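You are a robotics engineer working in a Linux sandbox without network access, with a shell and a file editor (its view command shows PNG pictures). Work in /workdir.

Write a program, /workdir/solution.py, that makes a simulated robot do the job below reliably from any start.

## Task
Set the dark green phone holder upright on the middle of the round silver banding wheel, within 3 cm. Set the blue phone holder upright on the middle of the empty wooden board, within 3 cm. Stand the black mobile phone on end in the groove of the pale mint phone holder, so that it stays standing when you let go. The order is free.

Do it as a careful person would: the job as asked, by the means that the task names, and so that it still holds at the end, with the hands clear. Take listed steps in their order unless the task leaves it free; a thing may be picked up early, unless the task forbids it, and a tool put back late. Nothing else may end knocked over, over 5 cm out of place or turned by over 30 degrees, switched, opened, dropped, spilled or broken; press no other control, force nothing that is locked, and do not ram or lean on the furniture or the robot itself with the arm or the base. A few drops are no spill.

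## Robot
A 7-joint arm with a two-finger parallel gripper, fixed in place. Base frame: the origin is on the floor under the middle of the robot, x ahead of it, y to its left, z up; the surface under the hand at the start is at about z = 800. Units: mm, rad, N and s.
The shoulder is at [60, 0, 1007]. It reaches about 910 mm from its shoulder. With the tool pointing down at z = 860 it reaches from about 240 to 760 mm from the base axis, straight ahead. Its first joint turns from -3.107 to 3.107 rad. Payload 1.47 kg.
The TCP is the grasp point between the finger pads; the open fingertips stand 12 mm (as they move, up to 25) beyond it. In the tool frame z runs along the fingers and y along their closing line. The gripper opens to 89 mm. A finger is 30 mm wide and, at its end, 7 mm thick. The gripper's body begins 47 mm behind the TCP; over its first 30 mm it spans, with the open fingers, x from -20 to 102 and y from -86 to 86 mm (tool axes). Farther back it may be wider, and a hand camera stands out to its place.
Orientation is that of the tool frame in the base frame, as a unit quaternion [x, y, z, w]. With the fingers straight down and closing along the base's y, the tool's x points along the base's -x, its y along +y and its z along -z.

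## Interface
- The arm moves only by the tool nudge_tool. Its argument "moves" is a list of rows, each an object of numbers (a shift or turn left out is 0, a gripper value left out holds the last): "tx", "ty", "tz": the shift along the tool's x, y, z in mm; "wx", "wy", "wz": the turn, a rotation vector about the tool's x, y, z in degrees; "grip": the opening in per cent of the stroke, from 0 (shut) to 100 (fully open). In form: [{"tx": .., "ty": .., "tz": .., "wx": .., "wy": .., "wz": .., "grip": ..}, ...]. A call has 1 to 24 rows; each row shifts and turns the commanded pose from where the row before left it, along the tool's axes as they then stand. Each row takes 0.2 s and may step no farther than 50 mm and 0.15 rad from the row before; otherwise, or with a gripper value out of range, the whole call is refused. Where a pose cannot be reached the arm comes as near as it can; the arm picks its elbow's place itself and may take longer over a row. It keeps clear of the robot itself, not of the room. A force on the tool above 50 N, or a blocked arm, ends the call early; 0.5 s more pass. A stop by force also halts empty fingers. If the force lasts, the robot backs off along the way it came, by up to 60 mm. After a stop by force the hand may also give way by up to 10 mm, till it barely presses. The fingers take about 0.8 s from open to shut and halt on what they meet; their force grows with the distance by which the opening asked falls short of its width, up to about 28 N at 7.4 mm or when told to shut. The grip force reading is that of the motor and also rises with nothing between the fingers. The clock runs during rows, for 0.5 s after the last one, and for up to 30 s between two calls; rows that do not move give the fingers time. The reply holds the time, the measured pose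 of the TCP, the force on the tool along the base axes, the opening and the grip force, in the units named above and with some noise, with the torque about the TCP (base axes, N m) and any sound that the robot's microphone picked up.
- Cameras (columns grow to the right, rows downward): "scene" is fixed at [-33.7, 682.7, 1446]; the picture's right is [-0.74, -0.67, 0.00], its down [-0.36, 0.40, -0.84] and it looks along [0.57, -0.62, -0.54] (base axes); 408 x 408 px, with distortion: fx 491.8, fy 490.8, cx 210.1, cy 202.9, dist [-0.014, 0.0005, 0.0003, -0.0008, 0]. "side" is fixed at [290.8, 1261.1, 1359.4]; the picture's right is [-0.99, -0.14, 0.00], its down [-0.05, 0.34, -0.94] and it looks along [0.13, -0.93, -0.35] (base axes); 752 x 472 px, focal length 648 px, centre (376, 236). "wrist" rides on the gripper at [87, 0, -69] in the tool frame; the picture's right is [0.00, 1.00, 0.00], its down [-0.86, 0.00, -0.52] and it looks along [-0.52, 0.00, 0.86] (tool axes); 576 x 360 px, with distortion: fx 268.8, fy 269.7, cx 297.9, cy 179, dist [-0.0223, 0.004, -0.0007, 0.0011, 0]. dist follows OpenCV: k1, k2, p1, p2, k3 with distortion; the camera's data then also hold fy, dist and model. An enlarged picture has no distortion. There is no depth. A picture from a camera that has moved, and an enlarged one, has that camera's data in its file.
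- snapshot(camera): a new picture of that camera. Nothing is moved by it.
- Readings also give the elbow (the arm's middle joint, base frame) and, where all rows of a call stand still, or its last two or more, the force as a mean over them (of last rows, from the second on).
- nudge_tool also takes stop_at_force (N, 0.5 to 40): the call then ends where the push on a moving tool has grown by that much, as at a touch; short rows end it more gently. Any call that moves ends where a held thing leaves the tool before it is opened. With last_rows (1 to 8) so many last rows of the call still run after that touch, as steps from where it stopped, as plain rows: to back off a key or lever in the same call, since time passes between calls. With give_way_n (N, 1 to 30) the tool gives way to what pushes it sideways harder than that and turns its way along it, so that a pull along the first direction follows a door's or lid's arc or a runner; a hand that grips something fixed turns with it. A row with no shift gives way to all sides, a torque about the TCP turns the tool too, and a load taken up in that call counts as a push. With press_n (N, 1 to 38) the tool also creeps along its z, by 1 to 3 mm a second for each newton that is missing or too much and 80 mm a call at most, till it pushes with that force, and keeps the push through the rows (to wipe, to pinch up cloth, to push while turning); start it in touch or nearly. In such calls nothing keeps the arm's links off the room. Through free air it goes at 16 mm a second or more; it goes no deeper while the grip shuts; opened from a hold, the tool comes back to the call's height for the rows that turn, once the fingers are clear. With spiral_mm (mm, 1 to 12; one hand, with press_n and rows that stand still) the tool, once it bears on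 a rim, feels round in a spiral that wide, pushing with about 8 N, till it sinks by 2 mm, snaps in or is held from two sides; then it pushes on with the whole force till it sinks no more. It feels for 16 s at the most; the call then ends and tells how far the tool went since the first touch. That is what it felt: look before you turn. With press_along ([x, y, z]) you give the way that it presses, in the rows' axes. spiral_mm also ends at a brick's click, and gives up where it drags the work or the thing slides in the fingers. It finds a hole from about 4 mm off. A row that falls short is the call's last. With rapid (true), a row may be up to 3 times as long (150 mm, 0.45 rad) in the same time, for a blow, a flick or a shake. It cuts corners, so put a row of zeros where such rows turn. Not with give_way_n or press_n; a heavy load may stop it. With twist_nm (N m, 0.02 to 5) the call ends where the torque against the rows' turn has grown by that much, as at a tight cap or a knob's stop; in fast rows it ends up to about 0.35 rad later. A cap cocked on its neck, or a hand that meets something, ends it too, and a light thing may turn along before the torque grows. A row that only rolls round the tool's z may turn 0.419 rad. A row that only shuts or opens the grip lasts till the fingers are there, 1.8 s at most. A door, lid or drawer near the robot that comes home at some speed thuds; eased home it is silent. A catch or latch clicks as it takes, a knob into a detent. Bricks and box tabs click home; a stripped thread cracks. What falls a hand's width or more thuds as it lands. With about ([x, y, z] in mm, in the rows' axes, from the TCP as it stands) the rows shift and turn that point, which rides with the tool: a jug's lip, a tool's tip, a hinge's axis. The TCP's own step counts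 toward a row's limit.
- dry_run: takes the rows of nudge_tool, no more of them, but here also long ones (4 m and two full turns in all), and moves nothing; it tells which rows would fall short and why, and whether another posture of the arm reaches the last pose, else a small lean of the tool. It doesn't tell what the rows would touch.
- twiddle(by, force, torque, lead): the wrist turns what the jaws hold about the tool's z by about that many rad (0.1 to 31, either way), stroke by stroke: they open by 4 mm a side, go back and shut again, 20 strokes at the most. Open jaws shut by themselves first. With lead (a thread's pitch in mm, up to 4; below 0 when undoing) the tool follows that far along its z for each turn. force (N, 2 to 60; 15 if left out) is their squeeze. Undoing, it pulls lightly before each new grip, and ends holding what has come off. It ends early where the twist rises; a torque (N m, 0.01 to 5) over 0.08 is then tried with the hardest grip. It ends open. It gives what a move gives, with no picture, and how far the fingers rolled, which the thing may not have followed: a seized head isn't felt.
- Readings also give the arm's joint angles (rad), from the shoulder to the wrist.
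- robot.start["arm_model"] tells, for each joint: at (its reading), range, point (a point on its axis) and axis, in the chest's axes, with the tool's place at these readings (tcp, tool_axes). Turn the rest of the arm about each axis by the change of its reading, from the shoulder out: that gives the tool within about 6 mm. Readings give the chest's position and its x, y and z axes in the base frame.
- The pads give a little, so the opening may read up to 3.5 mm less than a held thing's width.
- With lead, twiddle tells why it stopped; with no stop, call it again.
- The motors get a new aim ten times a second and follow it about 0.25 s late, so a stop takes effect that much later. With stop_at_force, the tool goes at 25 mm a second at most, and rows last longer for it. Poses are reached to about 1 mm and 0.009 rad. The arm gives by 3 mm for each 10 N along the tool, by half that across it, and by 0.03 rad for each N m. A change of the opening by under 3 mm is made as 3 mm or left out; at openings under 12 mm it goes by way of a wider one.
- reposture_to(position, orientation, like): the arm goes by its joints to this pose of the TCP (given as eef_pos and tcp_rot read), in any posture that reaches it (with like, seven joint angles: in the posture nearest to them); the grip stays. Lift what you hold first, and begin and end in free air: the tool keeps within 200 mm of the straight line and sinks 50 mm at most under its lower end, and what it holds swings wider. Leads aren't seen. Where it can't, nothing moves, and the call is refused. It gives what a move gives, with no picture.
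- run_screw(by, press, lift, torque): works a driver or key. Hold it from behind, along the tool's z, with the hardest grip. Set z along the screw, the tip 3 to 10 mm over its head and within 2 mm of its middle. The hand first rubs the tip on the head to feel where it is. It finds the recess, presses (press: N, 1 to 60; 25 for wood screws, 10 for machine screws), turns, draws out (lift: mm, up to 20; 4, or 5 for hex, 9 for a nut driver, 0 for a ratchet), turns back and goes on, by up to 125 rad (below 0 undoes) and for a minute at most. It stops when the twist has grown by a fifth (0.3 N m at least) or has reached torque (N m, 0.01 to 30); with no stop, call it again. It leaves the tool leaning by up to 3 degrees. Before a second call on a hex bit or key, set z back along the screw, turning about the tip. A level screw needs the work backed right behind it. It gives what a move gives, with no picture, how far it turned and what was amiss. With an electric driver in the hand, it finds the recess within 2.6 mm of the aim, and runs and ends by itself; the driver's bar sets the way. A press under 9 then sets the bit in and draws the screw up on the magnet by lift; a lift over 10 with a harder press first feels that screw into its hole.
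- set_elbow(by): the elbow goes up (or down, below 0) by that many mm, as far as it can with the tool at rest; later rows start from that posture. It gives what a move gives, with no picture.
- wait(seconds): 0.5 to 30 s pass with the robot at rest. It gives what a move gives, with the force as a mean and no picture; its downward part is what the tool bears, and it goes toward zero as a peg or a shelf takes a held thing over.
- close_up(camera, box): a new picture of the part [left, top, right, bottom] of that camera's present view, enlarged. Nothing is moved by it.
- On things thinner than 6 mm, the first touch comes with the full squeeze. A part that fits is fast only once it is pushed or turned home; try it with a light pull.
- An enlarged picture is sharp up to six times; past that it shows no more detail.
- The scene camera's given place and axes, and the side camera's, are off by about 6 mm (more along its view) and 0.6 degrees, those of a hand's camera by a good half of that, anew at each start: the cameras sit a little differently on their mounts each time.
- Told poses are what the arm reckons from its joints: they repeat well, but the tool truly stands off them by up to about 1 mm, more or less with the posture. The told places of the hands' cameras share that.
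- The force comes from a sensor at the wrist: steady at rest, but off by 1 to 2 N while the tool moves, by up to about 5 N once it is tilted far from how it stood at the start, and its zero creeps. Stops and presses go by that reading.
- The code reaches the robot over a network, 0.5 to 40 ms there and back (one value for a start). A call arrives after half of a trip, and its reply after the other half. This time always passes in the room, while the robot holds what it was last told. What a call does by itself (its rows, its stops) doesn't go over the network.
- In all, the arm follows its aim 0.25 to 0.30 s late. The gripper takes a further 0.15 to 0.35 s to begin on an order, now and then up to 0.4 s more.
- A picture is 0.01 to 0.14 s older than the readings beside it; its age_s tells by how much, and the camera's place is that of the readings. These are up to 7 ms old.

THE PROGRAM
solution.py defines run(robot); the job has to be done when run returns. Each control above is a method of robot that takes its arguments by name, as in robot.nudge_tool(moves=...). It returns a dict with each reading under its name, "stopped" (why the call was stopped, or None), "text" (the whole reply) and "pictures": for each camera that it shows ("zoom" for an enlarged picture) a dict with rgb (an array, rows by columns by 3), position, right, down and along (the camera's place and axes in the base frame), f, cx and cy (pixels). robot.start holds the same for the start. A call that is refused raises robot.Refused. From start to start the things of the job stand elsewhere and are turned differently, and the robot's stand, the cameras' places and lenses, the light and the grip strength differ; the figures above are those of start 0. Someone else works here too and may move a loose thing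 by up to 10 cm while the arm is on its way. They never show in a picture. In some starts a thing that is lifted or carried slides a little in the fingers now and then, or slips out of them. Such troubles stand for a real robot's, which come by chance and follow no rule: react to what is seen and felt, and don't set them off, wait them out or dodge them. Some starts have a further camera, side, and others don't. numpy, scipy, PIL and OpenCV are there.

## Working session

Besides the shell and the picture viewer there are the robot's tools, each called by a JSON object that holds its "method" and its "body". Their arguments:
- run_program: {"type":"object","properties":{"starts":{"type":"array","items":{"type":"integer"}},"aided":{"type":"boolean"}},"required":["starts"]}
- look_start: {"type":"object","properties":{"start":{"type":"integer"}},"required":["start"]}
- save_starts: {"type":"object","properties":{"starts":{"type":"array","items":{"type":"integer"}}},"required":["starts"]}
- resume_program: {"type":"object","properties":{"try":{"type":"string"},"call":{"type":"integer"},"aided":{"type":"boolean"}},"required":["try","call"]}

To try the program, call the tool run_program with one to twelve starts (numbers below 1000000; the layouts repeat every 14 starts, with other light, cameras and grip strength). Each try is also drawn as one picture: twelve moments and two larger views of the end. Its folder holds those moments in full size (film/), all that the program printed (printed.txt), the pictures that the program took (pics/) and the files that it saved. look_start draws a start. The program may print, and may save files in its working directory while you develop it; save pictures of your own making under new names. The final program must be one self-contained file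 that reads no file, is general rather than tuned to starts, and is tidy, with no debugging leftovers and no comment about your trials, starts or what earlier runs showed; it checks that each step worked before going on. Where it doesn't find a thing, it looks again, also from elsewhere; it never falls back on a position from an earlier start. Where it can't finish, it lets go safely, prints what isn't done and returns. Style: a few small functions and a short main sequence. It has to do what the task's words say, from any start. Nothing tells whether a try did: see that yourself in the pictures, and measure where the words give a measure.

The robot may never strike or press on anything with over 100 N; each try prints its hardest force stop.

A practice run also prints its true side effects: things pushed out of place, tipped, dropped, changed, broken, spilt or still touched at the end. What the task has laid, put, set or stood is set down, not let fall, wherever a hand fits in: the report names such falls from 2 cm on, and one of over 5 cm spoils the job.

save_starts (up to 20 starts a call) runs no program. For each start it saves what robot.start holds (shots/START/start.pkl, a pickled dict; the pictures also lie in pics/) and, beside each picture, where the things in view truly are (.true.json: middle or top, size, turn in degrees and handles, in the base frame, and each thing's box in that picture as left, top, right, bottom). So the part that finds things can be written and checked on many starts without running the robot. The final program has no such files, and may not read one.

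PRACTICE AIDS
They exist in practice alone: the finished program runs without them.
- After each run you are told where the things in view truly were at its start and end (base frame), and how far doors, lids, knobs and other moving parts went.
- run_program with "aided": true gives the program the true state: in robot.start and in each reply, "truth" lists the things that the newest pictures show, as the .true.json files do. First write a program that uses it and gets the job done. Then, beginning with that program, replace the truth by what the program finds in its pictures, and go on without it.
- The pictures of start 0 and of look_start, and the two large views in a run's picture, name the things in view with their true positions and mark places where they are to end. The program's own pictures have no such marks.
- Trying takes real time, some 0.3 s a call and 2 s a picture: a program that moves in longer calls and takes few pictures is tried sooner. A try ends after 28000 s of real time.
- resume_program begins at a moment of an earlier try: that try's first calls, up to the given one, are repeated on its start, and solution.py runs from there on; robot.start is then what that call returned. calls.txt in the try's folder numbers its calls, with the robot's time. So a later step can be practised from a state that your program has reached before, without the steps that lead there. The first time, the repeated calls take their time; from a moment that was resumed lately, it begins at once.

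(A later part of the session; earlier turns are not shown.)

View /workdir/runs/006_start0/film.png

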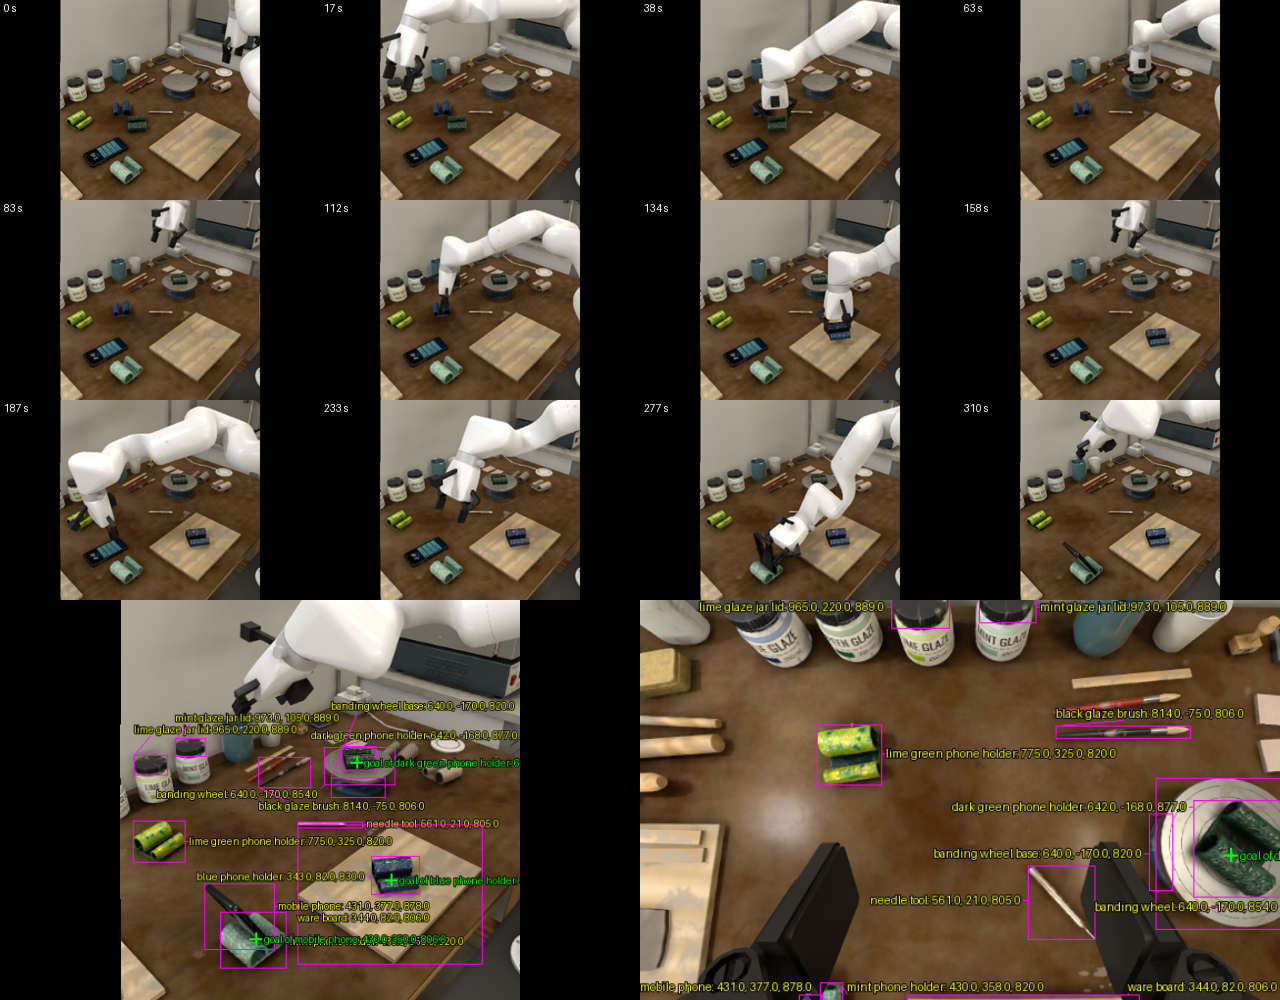

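{"method": "run_program", "body": {"starts": [1,2,3,4,5,6,8,9,10,11,12,13]}}

```text
start 1: the program ran to its end; ended at 253 s after 201 calls; force stops 0; side effects: none; picture: runs/007_start1/film.png
truly, at the start (base frame, mm): dark green phone holder middle [705.0, 256.0, 817.0], turned 82.0 degrees; banding wheel top top [690.0, -170.0, 860.0], turned -90.0 degrees; blue phone holder middle [753.0, 76.0, 818.0], turned 134.0 degrees; ware board top [368.0, -89.0, 812.0], turned -85.0 degrees; mobile phone middle [565.0, 178.0, 805.0], turned -35.0 degrees; mint phone holder groove top [480.0, 350.0, 806.0], turned -90.0 degrees; ware board middle [368.0, -89.0, 806.0], turned -85.0 degrees; needle tool middle [611.0, 21.0, 805.0], turned -138.0 degrees; banding wheel middle [690.0, -170.0, 854.0], turned to 0.0 degrees (shut 0.0, open 360.0); banding wheel base middle [690.0, -170.0, 820.0], turned -90.0 degrees
truly, at the end (base frame, mm): dark green phone holder middle [690.0, -170.0, 877.0], turned 83.0 degrees; banding wheel top top [690.0, -170.0, 860.0], turned -90.0 degrees; blue phone holder middle [368.0, -88.0, 830.0], turned 134.0 degrees; ware board top [368.0, -89.0, 812.0], turned -85.0 degrees; mobile phone middle [479.0, 378.0, 878.0], turned 0.0 degrees; mint phone holder groove top [480.0, 351.0, 806.0], turned -90.0 degrees; needle tool middle [611.0, 21.0, 805.0], turned -138.0 degrees; mint phone holder middle [480.0, 359.0, 820.0], turned -90.0 degrees; lime green phone holder middle [825.0, 325.0, 820.0], turned -171.0 degrees; banding wheel middle [690.0, -170.0, 854.0], turned to 0.3 degrees (shut 0.0, open 360.0)
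truly, parts that move: banding wheel turns from 0 (shut) to 360 (open) degrees: 0 at the start, 0 to 0.3 on the way, 0.3 at the end; phone side button slides from 0 (shut) to 1 (open) mm: -0 at the start, -0 to -0 on the way, -0 at the end; kiln door latch turns from 0 (shut) to 90 (open) degrees: -0 at the start, -0 to -0 on the way, -0 at the end; volume up button slides from 0 (shut) to 1 (open) mm: -0 at the start, -0 to -0 on the way, -0 at the end; volume down button slides from 0 (shut) to 1 (open) mm: -0 at the start, -0 to -0 on the way, -0 at the end
Done: both holders are in place and the phone stands in the groove.

start 2: the program ran to its end; ended at 258 s after 198 calls; force stops 0; side effects: none; picture: runs/007_start2/film.png
truly, at the start (base frame, mm): dark green phone holder middle [734.0, 132.0, 817.0], turned 74.0 degrees; banding wheel top top [640.0, -120.0, 860.0], turned -90.0 degrees; blue phone holder middle [695.0, 250.0, 818.0], turned 4.0 degrees; ware board top [316.0, 61.0, 812.0], turned -84.0 degrees; mobile phone middle [586.0, 305.0, 806.0], turned -3.0 degrees; mint phone holder groove top [430.0, 400.0, 806.0], turned -90.0 degrees; bisque phone holder middle [500.0, -299.0, 818.0], turned -10.0 degrees; banding wheel middle [640.0, -120.0, 854.0], turned to 0.0 degrees (shut 0.0, open 360.0); damp clay phone holder middle [640.0, -301.0, 819.0], turned 10.0 degrees; banding wheel base middle [640.0, -120.0, 820.0], turned -90.0 degrees; ware board middle [316.0, 61.0, 806.0], turned -84.0 degrees; phone charging pad middle [580.0, -465.0, 805.0], turned -90.0 degrees; needle tool middle [561.0, 71.0, 805.0], turned -138.0 degrees
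truly, at the end (base frame, mm): dark green phone holder middle [639.0, -119.0, 877.0], turned 74.0 degrees; banding wheel top top [640.0, -120.0, 860.0], turned -89.0 degrees; blue phone holder middle [316.0, 62.0, 830.0], turned -116.0 degrees; ware board top [316.0, 61.0, 812.0], turned -83.0 degrees; mobile phone middle [429.0, 429.0, 878.0], turned 0.0 degrees; mint phone holder groove top [430.0, 402.0, 806.0], turned -90.0 degrees; needle tool middle [561.0, 71.0, 805.0], turned -138.0 degrees; banding wheel middle [640.0, -120.0, 854.0], turned to 0.7 degrees (shut 0.0, open 360.0); lime green phone holder middle [775.0, 375.0, 820.0], turned -171.0 degrees; black glaze brush middle [814.0, -25.0, 806.0], turned -87.0 degrees; banding wheel base middle [640.0, -120.0, 820.0], turned -90.0 degrees; mint glaze jar lid middle [973.0, 155.0, 889.0], turned -96.0 degrees; lime glaze jar lid middle [965.0, 270.0, 889.0], turned -90.0 degrees; red glaze brush middle [859.0, -20.0, 806.0], turned -82.0 degrees; mint phone holder middle [430.0, 410.0, 820.0], turned -90.0 degrees; ware board middle [316.0, 61.0, 806.0], turned -83.0 degrees
truly, parts that move: banding wheel turns from 0 (shut) to 360 (open) degrees: 0 at the start, 0 to 0.8 on the way, 0.7 at the end; phone side button slides from 0 (shut) to 1 (open) mm: -0 at the start, -0 to -0 on the way, -0 at the end; volume down button slides from 0 (shut) to 1 (open) mm: -0 at the start, -0 to -0 on the way, -0 at the end; volume up button slides from 0 (shut) to 1 (open) mm: -0 at the start, -0 to -0 on the way, -0 at the end
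Done: both holders are in place and the phone stands in the groove.

start 3: the program ran to its end; ended at 271 s after 209 calls; force stops 0; side effects: none; picture: runs/007_start3/film.png
truly, at the start (base frame, mm): dark green phone holder middle [729.0, 236.0, 817.0], turned -93.0 degrees; banding wheel top top [690.0, -170.0, 860.0], turned -90.0 degrees; blue phone holder middle [765.0, -5.0, 818.0], turned -25.0 degrees; ware board top [351.0, -98.0, 812.0], turned -168.0 degrees; mobile phone middle [636.0, 255.0, 806.0], turned -3.0 degrees; mint phone holder groove top [480.0, 350.0, 806.0], turned -90.0 degrees; mint phone holder middle [480.0, 358.0, 820.0], turned -90.0 degrees
truly, at the end (base frame, mm): dark green phone holder middle [691.0, -171.0, 877.0], turned -93.0 degrees; banding wheel top top [690.0, -170.0, 860.0], turned -90.0 degrees; blue phone holder middle [351.0, -97.0, 830.0], turned 125.0 degrees; ware board top [351.0, -98.0, 812.0], turned -168.0 degrees; mobile phone middle [481.0, 379.0, 878.0], turned 0.0 degrees; mint phone holder groove top [480.0, 351.0, 806.0], turned -90.0 degrees; needle tool middle [611.0, 21.0, 805.0], turned -138.0 degrees; mint phone holder middle [480.0, 360.0, 820.0], turned -90.0 degrees; lime green phone holder middle [825.0, 325.0, 820.0], turned -171.0 degrees; banding wheel middle [690.0, -170.0, 854.0], turned to -0.2 degrees (shut 0.0, open 360.0)
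truly, parts that move: banding wheel turns from 0 (shut) to 360 (open) degrees: 0 at the start, -0.2 to 0 on the way, -0.2 at the end; phone side button slides from 0 (shut) to 1 (open) mm: -0 at the start, -0 to -0 on the way, -0 at the end; volume down button slides from 0 (shut) to 1 (open) mm: -0 at the start, -0 to -0 on the way, -0 at the end; volume up button slides from 0 (shut) to 1 (open) mm: -0 at the start, -0 to -0 on the way, -0 at the end
Done: both holders are in place and the phone stands in the groove.

start 4: the program ran to its end; ended at 274 s after 214 calls; force stops 0; side effects: none; picture: runs/007_start4/film.png
truly, at the start (base frame, mm): dark green phone holder middle [803.0, 158.0, 817.0], turned -138.0 degrees; banding wheel top top [640.0, -220.0, 860.0], turned -90.0 degrees; blue phone holder middle [709.0, 37.0, 818.0], turned -118.0 degrees; ware board top [352.0, -94.0, 812.0], turned -99.0 degrees; mobile phone middle [581.0, 351.0, 805.0], turned 143.0 degrees; mint phone holder groove top [430.0, 300.0, 806.0], turned -90.0 degrees; ware board middle [352.0, -94.0, 806.0], turned -99.0 degrees; banding wheel middle [640.0, -220.0, 854.0], turned to 0.0 degrees (shut 0.0, open 360.0); bisque phone holder middle [500.0, -399.0, 818.0], turned -10.0 degrees; banding wheel base middle [640.0, -220.0, 820.0], turned -90.0 degrees; needle tool middle [561.0, -29.0, 805.0], turned -138.0 degrees; damp clay phone holder middle [639.0, -401.0, 819.0], turned 10.0 degrees
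truly, at the end (base frame, mm): dark green phone holder middle [640.0, -222.0, 877.0], turned -137.0 degrees; banding wheel top top [640.0, -220.0, 860.0], turned -90.0 degrees; blue phone holder middle [349.0, -94.0, 830.0], turned -147.0 degrees; ware board top [352.0, -94.0, 812.0], turned -99.0 degrees; mobile phone middle [430.0, 327.0, 878.0], turned 0.0 degrees; mint phone holder groove top [430.0, 300.0, 806.0], turned -90.0 degrees; phone side button middle [469.0, 336.0, 898.0], slid to -0.0 (shut 0.0, open 1.0); needle tool middle [561.0, -29.0, 805.0], turned -138.0 degrees; lime green phone holder middle [775.0, 275.0, 820.0], turned -171.0 degrees; mint phone holder middle [430.0, 308.0, 820.0], turned -90.0 degrees; lime glaze jar lid middle [965.0, 170.0, 889.0], turned -90.0 degrees; mint glaze jar lid middle [973.0, 55.0, 889.0], turned -96.0 degrees; green glaze jar lid middle [973.0, 285.0, 889.0], turned -81.0 degrees; lime glaze jar middle [965.0, 170.0, 846.0], turned -90.0 degrees
truly, parts that move: banding wheel turns from 0 (shut) to 360 (open) degrees: 0 at the start, 0 to 0.3 on the way, 0.3 at the end; phone side button slides from 0 (shut) to 1 (open) mm: -0 at the start, -0 to -0 on the way, -0 at the end; volume down button slides from 0 (shut) to 1 (open) mm: -0 at the start, -0 to -0 on the way, -0 at the end; volume up button slides from 0 (shut) to 1 (open) mm: -0 at the start, -0 to -0 on the way, -0 at the end
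Done: both holders are in place and the phone stands in the groove.

start 5: the program ran to its end; ended at 320 s after 243 calls; force stops 0; side effects: none; picture: runs/007_start5/film.png
truly, at the start (base frame, mm): dark green phone holder middle [693.0, -21.0, 817.0], turned 113.0 degrees; banding wheel top top [640.0, -220.0, 860.0], turned -90.0 degrees; blue phone holder middle [600.0, 184.0, 818.0], turned 40.0 degrees; ware board top [322.0, -73.0, 812.0], turned -93.0 degrees; mobile phone middle [620.0, 327.0, 805.0], turned -125.0 degrees; mint phone holder groove top [430.0, 300.0, 806.0], turned -90.0 degrees; mint phone holder middle [430.0, 308.0, 820.0], turned -90.0 degrees; ware board middle [322.0, -73.0, 806.0], turned -93.0 degrees; needle tool middle [561.0, -29.0, 805.0], turned -138.0 degrees
truly, at the end (base frame, mm): dark green phone holder middle [638.0, -221.0, 877.0], turned 112.0 degrees; banding wheel top top [640.0, -220.0, 860.0], turned -91.0 degrees; blue phone holder middle [319.0, -72.0, 830.0], turned 131.0 degrees; ware board top [322.0, -73.0, 812.0], turned -93.0 degrees; mobile phone middle [427.0, 326.0, 878.0], turned 1.0 degrees; mint phone holder groove top [428.0, 299.0, 806.0], turned -89.0 degrees; needle tool middle [561.0, -29.0, 805.0], turned -138.0 degrees; lime green phone holder middle [775.0, 275.0, 820.0], turned -171.0 degrees; mint phone holder middle [428.0, 307.0, 820.0], turned -89.0 degrees; lime glaze jar lid middle [965.0, 170.0, 889.0], turned -90.0 degrees; mint glaze jar lid middle [973.0, 55.0, 889.0], turned -96.0 degrees; green glaze jar lid middle [973.0, 285.0, 889.0], turned -81.0 degrees; lime glaze jar middle [965.0, 170.0, 846.0], turned -90.0 degrees
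truly, parts that move: banding wheel turns from 0 (shut) to 360 (open) degrees: 0 at the start, -0.5 to 0 on the way, -0.5 at the end; phone side button slides from 0 (shut) to 1 (open) mm: -0 at the start, -0 to -0 on the way, -0 at the end; volume down button slides from 0 (shut) to 1 (open) mm: -0 at the start, -0 to -0 on the way, -0 at the end; volume up button slides from 0 (shut) to 1 (open) mm: -0 at the start, -0 to -0 on the way, -0 at the end
  stopped 151 stopped in row 17: the held thing left the tool; the command
Setback: a move was stopped: stopped in row 17: the held thing left the tool; the commanded pose is now the measured one
  stopped 154 stopped in row 1: the held thing left the tool; the commande
Done: both holders are in place and the phone stands in the groove.

start 6: the program ran to its end; ended at 266 s after 211 calls; force stops 0; side effects: none; picture: runs/007_start6/film.png
truly, at the start (base frame, mm): dark green phone holder middle [704.0, 264.0, 817.0], turned -92.0 degrees; banding wheel top top [640.0, -120.0, 860.0], turned -90.0 degrees; blue phone holder middle [807.0, 194.0, 818.0], turned 81.0 degrees; ware board top [304.0, 114.0, 812.0], turned -106.0 degrees; mobile phone middle [551.0, 263.0, 805.0], turned -32.0 degrees; mint phone holder groove top [430.0, 400.0, 806.0], turned -90.0 degrees; banding wheel middle [640.0, -120.0, 854.0], turned to 0.0 degrees (shut 0.0, open 360.0); banding wheel base middle [640.0, -120.0, 820.0], turned -90.0 degrees; bisque phone holder middle [500.0, -299.0, 818.0], turned -10.0 degrees; needle tool middle [561.0, 71.0, 805.0], turned -138.0 degrees; ware board middle [304.0, 114.0, 806.0], turned -106.0 degrees; damp clay phone holder middle [639.0, -301.0, 819.0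], turned 10.0 degrees; black glaze brush middle [814.0, -25.0, 806.0], turned -87.0 degrees; bisque test tile middle [780.0, -270.0, 803.0], turned -86.0 degrees
truly, at the end (base frame, mm): dark green phone holder middle [641.0, -117.0, 877.0], turned -92.0 degrees; banding wheel top top [640.0, -120.0, 860.0], turned -90.0 degrees; blue phone holder middle [306.0, 115.0, 830.0], turned -7.0 degrees; ware board top [304.0, 114.0, 812.0], turned -106.0 degrees; mobile phone middle [429.0, 427.0, 878.0], turned 0.0 degrees; needle tool middle [561.0, 71.0, 805.0], turned -138.0 degrees; banding wheel middle [640.0, -120.0, 854.0], turned to 0.3 degrees (shut 0.0, open 360.0); black glaze brush middle [814.0, -25.0, 806.0], turned -87.0 degrees; banding wheel base middle [640.0, -120.0, 820.0], turned -90.0 degrees; lime green phone holder middle [775.0, 375.0, 820.0], turned -171.0 degrees; mint glaze jar lid middle [973.0, 155.0, 889.0], turned -96.0 degrees; lime glaze jar lid middle [965.0, 270.0, 889.0], turned -90.0 degrees; red glaze brush middle [859.0, -20.0, 806.0], turned -82.0 degrees; mint phone holder middle [430.0, 408.0, 820.0], turned -90.0 degrees; ware board middle [304.0, 114.0, 806.0], turned -106.0 degrees
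truly, parts that move: banding wheel turns from 0 (shut) to 360 (open) degrees: 0 at the start, 0 to 0.4 on the way, 0.3 at the end; kiln door latch turns from 0 (shut) to 90 (open) degrees: -0 at the start, -0 to -0 on the way, -0 at the end; phone side button slides from 0 (shut) to 1 (open) mm: -0 at the start, -0 to -0 on the way, -0 at the end; volume down button slides from 0 (shut) to 1 (open) mm: -0 at the start, -0 to -0 on the way, -0 at the end; volume up button slides from 0 (shut) to 1 (open) mm: -0 at the start, -0 to -0 on the way, -0 at the end
Done: both holders are in place and the phone stands in the groove.

start 8: the program ran to its end; ended at 299 s after 231 calls; force stops 0; side effects: none; picture: runs/007_start8/film.png
truly, at the start (base frame, mm): dark green phone holder middle [679.0, 60.0, 817.0], turned -175.0 degrees; banding wheel top top [640.0, -170.0, 860.0], turned -90.0 degrees; blue phone holder middle [622.0, 381.0, 818.0], turned -56.0 degrees; ware board top [360.0, 107.0, 812.0], turned 96.0 degrees; mobile phone middle [586.0, 202.0, 805.0], turned 70.0 degrees; mint phone holder groove top [430.0, 350.0, 806.0], turned -90.0 degrees; mint phone holder middle [430.0, 358.0, 820.0], turned -90.0 degrees
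truly, at the end (base frame, mm): dark green phone holder middle [640.0, -169.0, 877.0], turned 150.0 degrees; banding wheel top top [640.0, -170.0, 860.0], turned -90.0 degrees; blue phone holder middle [361.0, 107.0, 830.0], turned -55.0 degrees; ware board top [360.0, 107.0, 812.0], turned 96.0 degrees; mobile phone middle [430.0, 377.0, 878.0], turned 0.0 degrees; mint phone holder groove top [430.0, 350.0, 806.0], turned -90.0 degrees; needle tool middle [561.0, 21.0, 805.0], turned -138.0 degrees; lime green phone holder middle [775.0, 325.0, 820.0], turned -171.0 degrees; ware board middle [360.0, 107.0, 806.0], turned 96.0 degrees; mint phone holder middle [430.0, 358.0, 820.0], turned -90.0 degrees; banding wheel middle [640.0, -170.0, 854.0], turned to 0.4 degrees (shut 0.0, open 360.0); lime glaze jar lid middle [965.0, 220.0, 889.0], turned -90.0 degrees; mint glaze jar lid middle [973.0, 105.0, 889.0], turned -96.0 degrees; black glaze brush middle [814.0, -75.0, 806.0], turned -87.0 degrees; banding wheel base middle [640.0, -170.0, 820.0], turned -90.0 degrees
truly, parts that move: banding wheel turns from 0 (shut) to 360 (open) degrees: 0 at the start, -0.3 to 0.6 on the way, 0.4 at the end; volume up button slides from 0 (shut) to 1 (open) mm: -0 at the start, -0 to -0 on the way, -0 at the end; volume down button slides from 0 (shut) to 1 (open) mm: -0 at the start, -0 to -0 on the way, -0 at the end; kiln door latch turns from 0 (shut) to 90 (open) degrees: -0 at the start, -0 to -0 on the way, -0 at the end; phone side button slides from 0 (shut) to 1 (open) mm: -0 at the start, -0 to -0 on the way, -0 at the end
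  stopped 34 stopped in row 11: the held thing left the tool; the command
Setback: a move was stopped: stopped in row 11: the held thing left the tool; the commanded pose is now the measured one
Done: both holders are in place and the phone stands in the groove.

start 9: the program ran to its end; ended at 283 s after 215 calls; force stops 0; side effects: none; picture: runs/007_start9/film.png
truly, at the start (base frame, mm): dark green phone holder middle [730.0, 88.0, 817.0], turned -83.0 degrees; banding wheel top top [640.0, -170.0, 860.0], turned -90.0 degrees; blue phone holder middle [854.0, 153.0, 818.0], turned -62.0 degrees; ware board top [352.0, 71.0, 812.0], turned 95.0 degrees; mobile phone middle [552.0, 350.0, 805.0], turned -161.0 degrees; mint phone holder groove top [430.0, 350.0, 806.0], turned -90.0 degrees; ware board middle [352.0, 71.0, 806.0], turned 95.0 degrees; needle tool middle [561.0, 21.0, 805.0], turned -138.0 degrees; banding wheel middle [640.0, -170.0, 854.0], turned to 0.0 degrees (shut 0.0, open 360.0); banding wheel base middle [640.0, -170.0, 820.0], turned -90.0 degrees; phone side button middle [523.0, 317.0, 806.0], slid to -0.0 (shut 0.0, open 1.0); mint phone holder middle [430.0, 358.0, 820.0], turned -90.0 degrees
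truly, at the end (base frame, mm): dark green phone holder middle [640.0, -171.0, 877.0], turned -85.0 degrees; banding wheel top top [640.0, -170.0, 860.0], turned -90.0 degrees; blue phone holder middle [351.0, 71.0, 830.0], turned 29.0 degrees; ware board top [352.0, 71.0, 812.0], turned 95.0 degrees; mobile phone middle [430.0, 376.0, 878.0], turned 0.0 degrees; mint phone holder groove top [430.0, 349.0, 806.0], turned -90.0 degrees; needle tool middle [561.0, 21.0, 805.0], turned -138.0 degrees; lime green phone holder middle [775.0, 325.0, 820.0], turned -171.0 degrees; mint phone holder middle [430.0, 357.0, 820.0], turned -90.0 degrees; banding wheel middle [640.0, -170.0, 854.0], turned to -0.0 degrees (shut 0.0, open 360.0); lime glaze jar lid middle [965.0, 220.0, 889.0], turned -90.0 degrees; ware board middle [352.0, 71.0, 806.0], turned 95.0 degrees; mint glaze jar lid middle [973.0, 105.0, 889.0], turned -96.0 degrees; black glaze brush middle [814.0, -75.0, 806.0], turned -87.0 degrees; banding wheel base middle [640.0, -170.0, 820.0], turned -90.0 degrees
truly, parts that move: banding wheel turns from 0 (shut) to 360 (open) degrees: 0 at the start, 0 to 0 on the way, -0 at the end; phone side button slides from 0 (shut) to 1 (open) mm: -0 at the start, -0 to -0 on the way, -0 at the end; volume down button slides from 0 (shut) to 1 (open) mm: -0 at the start, -0 to -0 on the way, -0 at the end; volume up button slides from 0 (shut) to 1 (open) mm: -0 at the start, -0 to -0 on the way, -0 at the end
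Done: both holders are in place and the phone stands in the groove.

start 10: the program ran to its end; ended at 269 s after 206 calls; force stops 0; side effects: none; picture: runs/007_start10/film.png
truly, at the start (base frame, mm): dark green phone holder middle [735.0, -78.0, 817.0], turned -113.0 degrees; banding wheel top top [640.0, -370.0, 860.0], turned -90.0 degrees; blue phone holder middle [806.0, 225.0, 818.0], turned -89.0 degrees; ware board top [324.0, -253.0, 812.0], turned 6.0 degrees; mobile phone middle [599.0, 72.0, 805.0], turned 171.0 degrees; mint phone holder groove top [430.0, 150.0, 806.0], turned -90.0 degrees; ware board middle [324.0, -253.0, 806.0], turned 6.0 degrees; needle tool middle [561.0, -179.0, 805.0], turned -138.0 degrees; banding wheel middle [640.0, -370.0, 854.0], turned to 0.0 degrees (shut 0.0, open 360.0); banding wheel base middle [640.0, -370.0, 820.0], turned -90.0 degrees; bisque phone holder middle [500.0, -549.0, 818.0], turned -10.0 degrees; damp clay phone holder middle [639.0, -551.0, 819.0], turned 10.0 degrees
truly, at the end (base frame, mm): dark green phone holder middle [639.0, -372.0, 877.0], turned -112.0 degrees; banding wheel top top [640.0, -370.0, 860.0], turned -90.0 degrees; blue phone holder middle [322.0, -252.0, 830.0], turned -28.0 degrees; ware board top [324.0, -253.0, 812.0], turned 6.0 degrees; mobile phone middle [428.0, 177.0, 878.0], turned 0.0 degrees; lime green phone holder middle [775.0, 125.0, 820.0], turned -171.0 degrees; mint phone holder middle [430.0, 158.0, 820.0], turned -90.0 degrees; green glaze jar lid middle [973.0, 135.0, 889.0], turned -81.0 degrees; blue glaze jar lid middle [965.0, 250.0, 889.0], turned -81.0 degrees; lime glaze jar lid middle [965.0, 20.0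, 889.0], turned -90.0 degrees; thick dowel middle [789.0, 410.0, 813.0], turned -86.0 degrees; slab guide stick middle [630.0, 472.0, 815.0], turned -90.0 degrees; needle tool middle [561.0, -179.0, 805.0], turned -138.0 degrees
truly, parts that move: banding wheel turns from 0 (shut) to 360 (open) degrees: 0 at the start, 0 to 0.6 on the way, 0.1 at the end; volume up button slides from 0 (shut) to 1 (open) mm: -0 at the start, -0 to -0 on the way, -0 at the end; volume down button slides from 0 (shut) to 1 (open) mm: -0 at the start, -0 to -0 on the way, -0 at the end; phone side button slides from 0 (shut) to 1 (open) mm: -0 at the start, -0 to -0 on the way, -0 at the end
Done: both holders are in place and the phone stands in the groove.

start 11: the program ran to its end; ended at 279 s after 222 calls; force stops 0; side effects: none; picture: runs/007_start11/film.png
truly, at the start (base frame, mm): dark green phone holder middle [595.0, 437.0, 817.0], turned 74.0 degrees; banding wheel top top [690.0, -170.0, 860.0], turned -90.0 degrees; blue phone holder middle [910.0, 193.0, 818.0], turned -161.0 degrees; ware board top [379.0, -103.0, 812.0], turned 102.0 degrees; mobile phone middle [745.0, 111.0, 805.0], turned 166.0 degrees; mint phone holder groove top [480.0, 350.0, 806.0], turned -90.0 degrees; ware board middle [379.0, -103.0, 806.0], turned 102.0 degrees; needle tool middle [611.0, 21.0, 805.0], turned -138.0 degrees; banding wheel middle [690.0, -170.0, 854.0], turned to 0.0 degrees (shut 0.0, open 360.0); banding wheel base middle [690.0, -170.0, 820.0], turned -90.0 degrees; bisque phone holder middle [550.0, -349.0, 818.0], turned -10.0 degrees; damp clay phone holder middle [689.0, -351.0, 819.0], turned 10.0 degrees
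truly, at the end (base frame, mm): dark green phone holder middle [690.0, -170.0, 877.0], turned 73.0 degrees; banding wheel top top [690.0, -170.0, 860.0], turned -90.0 degrees; blue phone holder middle [378.0, -103.0, 830.0], turned -100.0 degrees; ware board top [379.0, -103.0, 812.0], turned 102.0 degrees; mobile phone middle [481.0, 376.0, 878.0], turned 0.0 degrees; mint phone holder groove top [480.0, 349.0, 806.0], turned -90.0 degrees; needle tool middle [611.0, 21.0, 805.0], turned -138.0 degrees; phone side button middle [520.0, 385.0, 898.0], slid to -0.0 (shut 0.0, open 1.0); mint phone holder middle [480.0, 357.0, 820.0], turned -90.0 degrees; lime green phone holder middle [825.0, 325.0, 820.0], turned -171.0 degrees; banding wheel middle [690.0, -170.0, 854.0], turned to -0.2 degrees (shut 0.0, open 360.0)
truly, parts that move: banding wheel turns from 0 (shut) to 360 (open) degrees: 0 at the start, -0.2 to 0 on the way, -0.2 at the end; phone side button slides from 0 (shut) to 1 (open) mm: -0 at the start, -0 to -0 on the way, -0 at the end; volume down button slides from 0 (shut) to 1 (open) mm: -0 at the start, -0 to -0 on the way, -0 at the end; volume up button slides from 0 (shut) to 1 (open) mm: -0 at the start, -0 to -0 on the way, -0 at the end
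Done: both holders are in place and the phone stands in the groove.

start 12: the program ran to its end; ended at 315 s after 245 calls; force stops 0; side effects: none; picture: runs/007_start12/film.png
truly, at the start (base frame, mm): dark green phone holder middle [693.0, 175.0, 817.0], turned -3.0 degrees; banding wheel top top [640.0, -170.0, 860.0], turned -90.0 degrees; blue phone holder middle [697.0, 67.0, 818.0], turned 0.0 degrees; ware board top [344.0, 126.0, 812.0], turned 92.0 degrees; mobile phone middle [553.0, 296.0, 805.0], turned -4.0 degrees; mint phone holder groove top [430.0, 350.0, 806.0], turned -90.0 degrees; banding wheel middle [640.0, -170.0, 854.0], turned to 0.0 degrees (shut 0.0, open 360.0); bisque phone holder middle [500.0, -349.0, 818.0], turned -10.0 degrees; banding wheel base middle [640.0, -170.0, 820.0], turned -90.0 degrees; damp clay phone holder middle [639.0, -351.0, 819.0], turned 10.0 degrees; needle tool middle [561.0, 21.0, 805.0], turned -138.0 degrees
truly, at the end (base frame, mm): dark green phone holder middle [640.0, -170.0, 877.0], turned -4.0 degrees; banding wheel top top [640.0, -170.0, 860.0], turned -92.0 degrees; blue phone holder middle [343.0, 125.0, 830.0], turned -90.0 degrees; ware board top [344.0, 126.0, 812.0], turned 92.0 degrees; mobile phone middle [431.0, 377.0, 878.0], turned 0.0 degrees; mint phone holder groove top [430.0, 350.0, 806.0], turned -90.0 degrees; needle tool middle [561.0, 21.0, 805.0], turned -138.0 degrees; lime green phone holder middle [775.0, 325.0, 820.0], turned -171.0 degrees; mint phone holder middle [430.0, 358.0, 820.0], turned -90.0 degrees; banding wheel middle [640.0, -170.0, 854.0], turned to -2.1 degrees (shut 0.0, open 360.0); ware board middle [344.0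, 126.0, 806.0], turned 92.0 degrees; lime glaze jar lid middle [965.0, 220.0, 889.0], turned -90.0 degrees; mint glaze jar lid middle [973.0, 105.0, 889.0], turned -96.0 degrees; black glaze brush middle [814.0, -75.0, 806.0], turned -87.0 degrees; banding wheel base middle [640.0, -170.0, 820.0], turned -90.0 degrees
truly, parts that move: banding wheel turns from 0 (shut) to 360 (open) degrees: 0 at the start, -2.1 to 0.4 on the way, -2.1 at the end; kiln door latch turns from 0 (shut) to 90 (open) degrees: -0 at the start, -0 to -0 on the way, -0 at the end; phone side button slides from 0 (shut) to 1 (open) mm: -0 at the start, -0 to -0 on the way, -0 at the end; volume down button slides from 0 (shut) to 1 (open) mm: -0 at the start, -0 to -0 on the way, -0 at the end; volume up button slides from 0 (shut) to 1 (open) mm: -0 at the start, -0 to -0 on the way, -0 at the end
  stopped 155 stopped in row 5: the held thing left the tool; the commande
Setback: a move was stopped: stopped in row 5: the held thing left the tool; the commanded pose is now the measured one
Done: both holders are in place and the phone stands in the groove.

start 13: the program ran to its end; ended at 266 s after 208 calls; force stops 0; side effects: none; picture: runs/007_start13/film.png
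truly, at the start (base frame, mm): dark green phone holder middle [664.0, -13.0, 817.0], turned -163.0 degrees; banding wheel top top [640.0, -370.0, 860.0], turned -90.0 degrees; blue phone holder middle [832.0, -31.0, 818.0], turned 146.0 degrees; ware board top [327.0, -64.0, 812.0], turned -81.0 degrees; mobile phone middle [611.0, 149.0, 805.0], turned -105.0 degrees; mint phone holder groove top [430.0, 150.0, 806.0], turned -90.0 degrees; ware board middle [327.0, -64.0, 806.0], turned -81.0 degrees; needle tool middle [561.0, -179.0, 805.0], turned -138.0 degrees; banding wheel middle [640.0, -370.0, 854.0], turned to 0.0 degrees (shut 0.0, open 360.0); mint phone holder middle [430.0, 158.0, 820.0], turned -90.0 degrees; banding wheel base middle [640.0, -370.0, 820.0], turned -90.0 degrees
truly, at the end (base frame, mm): dark green phone holder middle [639.0, -371.0, 877.0], turned -133.0 degrees; banding wheel top top [640.0, -370.0, 860.0], turned -90.0 degrees; blue phone holder middle [326.0, -62.0, 830.0], turned 57.0 degrees; ware board top [327.0, -64.0, 812.0], turned -81.0 degrees; mobile phone middle [429.0, 177.0, 878.0], turned 0.0 degrees; mint phone holder groove top [430.0, 150.0, 806.0], turned -90.0 degrees; lime green phone holder middle [775.0, 125.0, 820.0], turned -171.0 degrees; mint phone holder middle [430.0, 158.0, 820.0], turned -90.0 degrees; green glaze jar lid middle [973.0, 135.0, 889.0], turned -81.0 degrees; blue glaze jar lid middle [965.0, 250.0, 889.0], turned -81.0 degrees; lime glaze jar lid middle [965.0, 20.0, 889.0], turned -90.0 degrees; thick dowel middle [789.0, 410.0, 813.0], turned -86.0 degrees; slab guide stick middle [630.0, 472.0, 815.0], turned -90.0 degrees; needle tool middle [561.0, -179.0, 805.0], turned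 -138.0 degrees
truly, parts that move: banding wheel turns from 0 (shut) to 360 (open) degrees: 0 at the start, -0.1 to 0 on the way, -0 at the end; phone side button slides from 0 (shut) to 1 (open) mm: -0 at the start, -0 to -0 on the way, -0 at the end; volume down button slides from 0 (shut) to 1 (open) mm: -0 at the start, -0 to -0 on the way, -0 at the end; volume up button slides from 0 (shut) to 1 (open) mm: -0 at the start, -0 to -0 on the way, -0 at the end
Done: both holders are in place and the phone stands in the groove.
```

```bash
cd /workdir; ls; ls dev runs; wc -l dev/*.py solution.py; cat dev/mk.sh
```

```text
__pycache__
dev
pics
runs
shots
solution.py
start0
util.py
dev:
aidedworld.py
ba.py
col.py
e1.py
e2.py
explib.py
fing.py
harness.py
mk.sh
off.py
p1.py
p2.py
p3.py
p3a.py
p4.py
p5.py
plantest.py
shape.py
show.py
trace.py
truemount.py

runs:
002_start0
003_start0
004_start0
005_start1
005_start10
005_start11
005_start12
005_start2
005_start3
005_start4
005_start5
005_start6
005_start7
005_start8
005_start9
006_start0
006_start7
007_start1
007_start10
007_start11
007_start12
007_start13
007_start2
007_start3
007_start4
007_start5
007_start6
007_start8
007_start9
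    19 dev/aidedworld.py
    42 dev/ba.py
    29 dev/col.py
    31 dev/e1.py
    24 dev/e2.py
    56 dev/explib.py
    17 dev/fing.py
    61 dev/harness.py
    23 dev/off.py
   151 dev/p1.py
   170 dev/p2.py
   322 dev/p3.py
   219 dev/p3a.py
   135 dev/p4.py
   172 dev/p5.py
    24 dev/plantest.py
    60 dev/shape.py
     6 dev/show.py
    13 dev/trace.py
    26 dev/truemount.py
  1011 solution.py
  2611 total
cd /workdir; cat dev/p1.py dev/p2.py dev/p3.py dev/p4.py dev/p5.py $1 > solution.py; python3 -m py_compile solution.py && wc -l solution.py
```

```bash
cd /workdir; cat dev/p1.py dev/p2.py
```

```text
"""Sets the dark green holder on the banding wheel and the blue one on the board,
and stands the phone in the mint holder.

Things are found by fitting their outlines to pictures of the hand camera. Grips
and paths are chosen by reach and by clearance. Units: mm, degrees (joints: rad), N.
Frames are 4 x 4 matrices; a thing's frame lies in the middle of its underside.
"""
from collections import namedtuple

import cv2
import numpy as np
from scipy.ndimage import gaussian_filter, map_coordinates
from scipy.optimize import least_squares, minimize
from scipy.spatial import cKDTree
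from scipy.spatial.transform import Rotation


class Setback(Exception):
    """A step did not go as planned."""


# ---------------------------------------------------------------- geometry

def frame(x=0.0, y=0.0, z=0.0, yaw=0.0, pitch=0.0):
    """Frame(s) at x, y, z whose x axis heads towards yaw and is raised by pitch."""
    x, y, z, a, b = np.broadcast_arrays(x, y, z, np.radians(yaw), np.radians(pitch))
    ca, sa, cb, sb, nil = np.cos(a), np.sin(a), np.cos(b), np.sin(b), 0.0 * x
    rows = [[ca * cb, -sa, -ca * sb, x], [sa * cb, ca, -sa * sb, y],
            [sb, nil, cb, z], [nil, nil, nil, nil + 1]]
    return np.moveaxis(np.array(rows, float), (0, 1), (-2, -1))


def tool_frame(x, y, z, heading, tilt):
    """Tool pose with the camera towards heading and the fingers tilted that way."""
    return frame(x, y, z, heading, tilt) @ np.diag([1.0, -1.0, -1.0, 1.0])


def apply(pose, points):
    return np.asarray(points, float) @ np.swapaxes(pose[..., :3, :3], -1, -2) + pose[..., None, :3, 3]


def raised(pose, height):
    return frame(z=height) @ pose


def nudged(pose, change):
    """A frame shifted along and turned about its own axes."""
    step = frame(*change[:3])
    step[:3, :3] = Rotation.from_rotvec(change[3:], degrees=True).as_matrix()
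    return pose @ step


def yaw_of(pose):
    return np.degrees(np.arctan2(pose[1, 0], pose[0, 0]))


def wrap(angle):
    return (angle + 180.0) % 360.0 - 180.0


def grid(*axes):
    return np.stack(np.meshgrid(*axes, indexing="ij"), -1).reshape(-1, len(axes)).astype(float)


def apart(a, b):
    """Distance and angle between two frames."""
    step = np.linalg.inv(a) @ b
    return np.linalg.norm(step[:3, 3]), np.degrees(Rotation.from_matrix(step[:3, :3]).magnitude())


# ---------------------------------------------------------------- shapes

def slab(length, width, low, high, radius=0.0, x=0.0):
    """Corners of a plate with rounded corners."""
    angle = np.radians(np.arange(5.0, 360.0, 10.0) if radius else [45, 135, 225, 315])
    way = np.c_[np.cos(angle), np.sin(angle)]
    rim = np.sign(way) * [length / 2 - radius, width / 2 - radius] + radius * way + [x, 0]
    return np.vstack([np.c_[rim, np.full(len(rim), z)] for z in (low, high)])


def roll(x, width, height, length):
    """Corners of a clay roll that lies along y."""
    angle = np.radians(np.arange(0.0, 360.0, 15.0))
    way = np.c_[np.cos(angle), np.sin(angle)]
    rim = np.sign(way) * np.abs(way) ** 0.85 * [width / 2, height / 2] + [x, height / 2]
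    return np.vstack([np.insert(rim, 1, y, axis=1) for y in (-length / 2, length / 2)])


def holder(big, small, length):
    """Two rolls (x, width, height) on a floor, the big one towards -x."""
    floor = slab(small[0] - big[0], length - 1, 0, GROOVE_FLOOR, x=(big[0] + small[0]) / 2)
    return [roll(*big, length), roll(*small, length), floor]


TABLE = 800.0
GROOVE_FLOOR = 6.0
GROOVE_X = 8.0
PHONE_LENGTH, PHONE_WIDTH, PHONE_THICKNESS = 154.0, 76.0, 11.0

# Convex parts of each thing. The phone's x axis points to its top end.
SHAPES = {
    "wheel": [slab(180, 180, 50, 60, radius=89.9)],
    "board": [slab(300, 220, 0, 12)],
    "phone": [slab(PHONE_LENGTH - 1, PHONE_WIDTH - 1, 2, PHONE_THICKNESS - 1, radius=11)],
    "lime": holder((-18.5, 39.0, 40.0), (26.0, 24.0, 28.0), 76.0),
    "green": holder((-25.5, 33.2, 33.0), (28.8, 27.0, 28.0), 71.6),
    "blue": holder((-20.2, 35.0, 34.0), (26.0, 23.5, 27.5), 73.2),
    "mint": holder((-20.7, 42.0, 38.0), (28.2, 24.0, 27.0), 73.5),
}
BASES, HOLDERS = ("wheel", "board"), ("lime", "green", "blue", "mint")
TITLES = {"wheel": "banding wheel", "board": "empty board", "phone": "phone",
          "green": "dark green holder", "blue": "blue holder", "mint": "mint holder"}

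# Frames in the middle of the phone's bottom end and of its top end, with x towards its middle.
FEET = [frame(yaw=flip) @ frame(-PHONE_LENGTH / 2, 0, PHONE_THICKNESS / 2) for flip in (0, 180)]
INSERT_LEAN, RELEASE_LEAN, REST_LEAN = 4.0, 20.0, 24.0


def top_of(name):
    return max(part[:, 2].max() for part in SHAPES[name])


def solid(name, pitch=3.0):
    """Points that fill a thing, from its top down to what it stands on."""
    filled = []
    for part in SHAPES[name]:
        low, high = part.min(0), part.max(0)
        counts = np.ceil((high - [low[0], low[1], 0]) / pitch).astype(int) + 1
        points = grid(*(np.linspace(a, b, n) for a, b, n in zip([low[0], low[1], 0], high, counts)))
        filled.append(points[np.hypot(*points[:, :2].T) <= np.hypot(*part[:, :2].T).max() + 0.1])
    return np.vstack(filled)


def fingertip(opening):
    """How far the fingertips stand beyond the TCP; they swing forward as they shut."""
    return np.sqrt(55.0 ** 2 - (opening / 2 - 8.9) ** 2) - 30.0


def finger_points(opening):
    """Points on the outside of the finger towards +y, in the tool frame."""
    half, tip = opening / 2, fingertip(opening)
    return np.vstack([grid(np.linspace(-16, 16, 5), [half, half + 7], [tip, tip - 14]),
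                      grid([-16, 16], [half], [tip - 42]), grid([-8, 8], [half + 14], [tip - 11, tip - 26]),
                      grid([-9, 9], [half + 22], [tip - 42]), grid([-9, 9], [half + 42], [tip - 68])])


def hand_points(opening):
    """Points on the outside of the whole hand with its camera, in the tool frame."""
    side = np.vstack([finger_points(opening), grid([-22, 22], [0, 25, 50], [-47]), grid([-36, 36], [0, 50], [-110]),
                      grid([-58], [0, 20], [-74, -112]), grid([80, 104], [14], [-52]), grid([110], [14], [-72])])
    return np.vstack([side, side * [1, -1, 1]])


# ---------------------------------------------------------------- the arm

OPEN = 88.8
SAFE_HEIGHT = TABLE + 230
HOME = tool_frame(480, 0, TABLE + 280, 0, 0)


class Kinematics:
    """The arm's model; every method works on many postures at once."""

    def __init__(self, start):
        model, chest = start["arm_model"], np.eye(4)
        chest[:3, :3], chest[:3, 3] = np.transpose(start["chest axes"]), start["chest position"]
        self.zero, self.limits = np.array(model["at"]), np.array(model["range"]).T
        self.points, self.axes = apply(chest, model["point"]), np.array(model["axis"]) @ chest[:3, :3].T
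        tool = np.eye(4)
        tool[:3, :3], tool[:3, 3] = np.transpose(model["tool_axes"]), model["tcp"]
        self.tool = chest @ tool

    def forward(self, joints):
        """Tool poses, and the points and axes of the joints."""
        moved, points, axes = np.tile(np.eye(4), (len(joints), 1, 1)), [], []
        for point, axis, angle in zip(self.points, self.axes, (joints - self.zero).T):
            points.append(moved[:, :3, :3] @ point + moved[:, :3, 3])
            axes.append(moved[:, :3, :3] @ axis)
            turn = np.tile(np.eye(4), (len(joints), 1, 1))
            turn[:, :3, :3] = Rotation.from_rotvec(np.outer(angle, axis)).as_matrix()
            turn[:, :3, 3] = point - turn[:, :3, :3] @ point
            moved = moved @ turn
        return moved @ self.tool, np.stack(points, 1), np.stack(axes, 1)

    def solve(self, poses, joints, rounds):
        """Postures near the given ones that reach the poses, and by how much they miss."""
        low, high = self.limits[0] + 0.12, self.limits[1] - 0.12
        for _ in range(rounds + 1):
            tool, points, axes = self.forward(joints)
            turn = Rotation.from_matrix(poses[:, :3, :3] @ tool[:, :3, :3].transpose(0, 2, 1)).as_rotvec()
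            error = np.c_[poses[:, :3, 3] - tool[:, :3, 3], 200 * turn]
            rates = np.concatenate([np.cross(axes, tool[:, None, :3, 3] - points), 200 * axes], 2)
            rates *= np.where((joints <= low) | (joints >= high), 0.1, 1.0)[..., None]
            normal = rates.transpose(0, 2, 1) @ rates + 100 * np.eye(6)
            step = (rates @ np.linalg.solve(normal, error[..., None]))[..., 0]
            step *= np.minimum(1, 0.4 / (np.abs(step).max(1, keepdims=True) + 1e-9))
            joints = np.clip(joints + step, low, high)
        return joints, np.linalg.norm(error, axis=1)

    def posture(self, poses):
        """Postures with the elbow up that reach the poses, and by how much they miss."""
        bearing = np.arctan2(poses[:, 1, 3], poses[:, 0, 3] - self.points[0, 0])
        heading = np.arctan2(poses[:, 0, 1], -poses[:, 1, 1])
        seeds = np.tile([0.0, 0.4, 0.0, 1.6, 0.0, 1.2, 0.0], (len(poses), 1))
        seeds[:, 0], seeds[:, 6] = bearing, np.radians(wrap(np.degrees(bearing - heading)))
        return self.solve(poses, seeds, 40)

    def follow(self, paths, joints):
        """Postures along paths of poses, and the worst miss of each path."""
        postures, worst = [], np.zeros(len(paths))
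        for poses in paths.transpose(1, 0, 2, 3):
            joints, miss = self.solve(poses, joints, 4)
            postures.append(joints)
            worst = np.maximum(worst, miss)
        return np.stack(postures, 1), worst


def rows_through(start, poses, step, turn=6.0):
    """Rows for nudge_tool that lead from start straight through the poses."""
    rows = []
    for pose in poses:
        shift = start[:3, :3].T @ (pose[:3, 3] - start[:3, 3])
        spin = Rotation.from_matrix(start[:3, :3].T @ pose[:3, :3]).as_rotvec(degrees=True)
        count = int(max(1, np.ceil(np.linalg.norm(shift) / step), np.ceil(np.linalg.norm(spin) / turn)))
        for done in range(count):
            along = Rotation.from_rotvec(-spin * done / count, degrees=True).apply(shift)
            rows.append(dict(zip(("tx", "ty", "tz", "wx", "wy", "wz"), (np.r_[along, spin] / count).tolist())))
        start = pose
    return rows


def drawn_in(pose, most):
    """A pose that is far out, brought nearer to the base."""
    reach = np.hypot(*pose[:2, 3])
    return frame(*-pose[:2, 3] / reach * most * np.clip((reach - 620) / 120, 0, 1)) @ pose


def hover(pose):
    """Where the hand looks before it goes down to a pose, and where it comes up again."""
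    return drawn_in(raised(pose, 90), 25)


def above(pose):
    """The pose at a height that clears everything."""
    rise = SAFE_HEIGHT - pose[2, 3]
    return drawn_in(raised(pose, rise), rise / 2) if rise > 0 else pose


class Arm:
    """Moves the robot and keeps its latest readings."""

    def __init__(self, robot):
        self.robot, self.model, self.shut = robot, Kinematics(robot.start), False
        self.read(robot.start)

    def read(self, reply):
        self.pose = np.eye(4)
        self.pose[:3, :3] = Rotation.from_quat(reply["tcp_rot"]).as_matrix()
        self.pose[:3, 3] = reply["eef_pos"]
        self.opening, self.force = reply["grip_width"], np.array(reply["contact_force"])
        return reply["stopped"]

    def rest(self):
        """Lets the arm come to rest, for a sharp picture and fresh readings."""
        self.read(self.robot.wait(seconds=0.5))

    def holds(self):
        return self.shut and self.opening > 20

    def run_rows(self, rows, **options):
        """Returns why the rows were stopped, or None."""
        for first in range(0, len(rows), 24):
            stopped = self.read(self.robot.nudge_tool(moves=rows[first:first + 24], **options))
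            if stopped:
                return stopped
        return None

    def move(self, *poses, step=35.0, **options):
        stopped = self.run_rows(rows_through(self.pose, poses, step), **options)
        if stopped:
            raise Setback(f"a move was stopped: {stopped}")
        if apart(self.pose, poses[-1])[0] > 12:
            raise Setback("a move fell short")

    def settle(self, pose):
        """Removes the small error that a longer move leaves."""
        for _ in range(2):
            if np.any(np.greater(apart(self.pose, pose), (0.7, 0.5))):
                self.move(pose)

    def feel_down(self, depth, step=1.0, force=3.0):
        """Creeps down by depth at most; tells whether something was touched."""
        start = self.pose[2, 3]
        stopped = self.run_rows(rows_through(self.pose, [raised(self.pose, -depth)], step), stop_at_force=force)
        return bool(stopped) or start - self.pose[2, 3] < depth - 3

    def grip(self, opening):
        self.shut = opening == 0
        self.read(self.robot.nudge_tool(moves=[{"grip": float(min(100, 100 * opening / OPEN))}]))

    def rise(self):
        """Goes up from between the things to a height that clears them all."""
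        way = [pose for pose in (hover(self.pose), above(self.pose)) if self.pose[2, 3] + 5 < pose[2, 3] < SAFE_HEIGHT + 1]
        self.run_rows(rows_through(self.pose, way, 25.0))

    def swing(self, pose, like):
        self.read(self.robot.reposture_to(position=pose[:3, 3].tolist(), like=like.tolist(),
                                          orientation=Rotation.from_matrix(pose[:3, :3]).as_quat().tolist()))

    def travel(self, pose, like=None):
        """Takes the empty hand to a pose, high over the things on the table."""
        self.rise()
        high = above(pose)
        like = self.model.posture(high[None])[0][0] if like is None else like
        try:
            self.swing(high, like)
        except self.robot.Refused:
            self.swing(HOME, self.model.posture(HOME[None])[0][0])
            self.swing(high, like)
        if high is not pose:
            self.move(pose)
```

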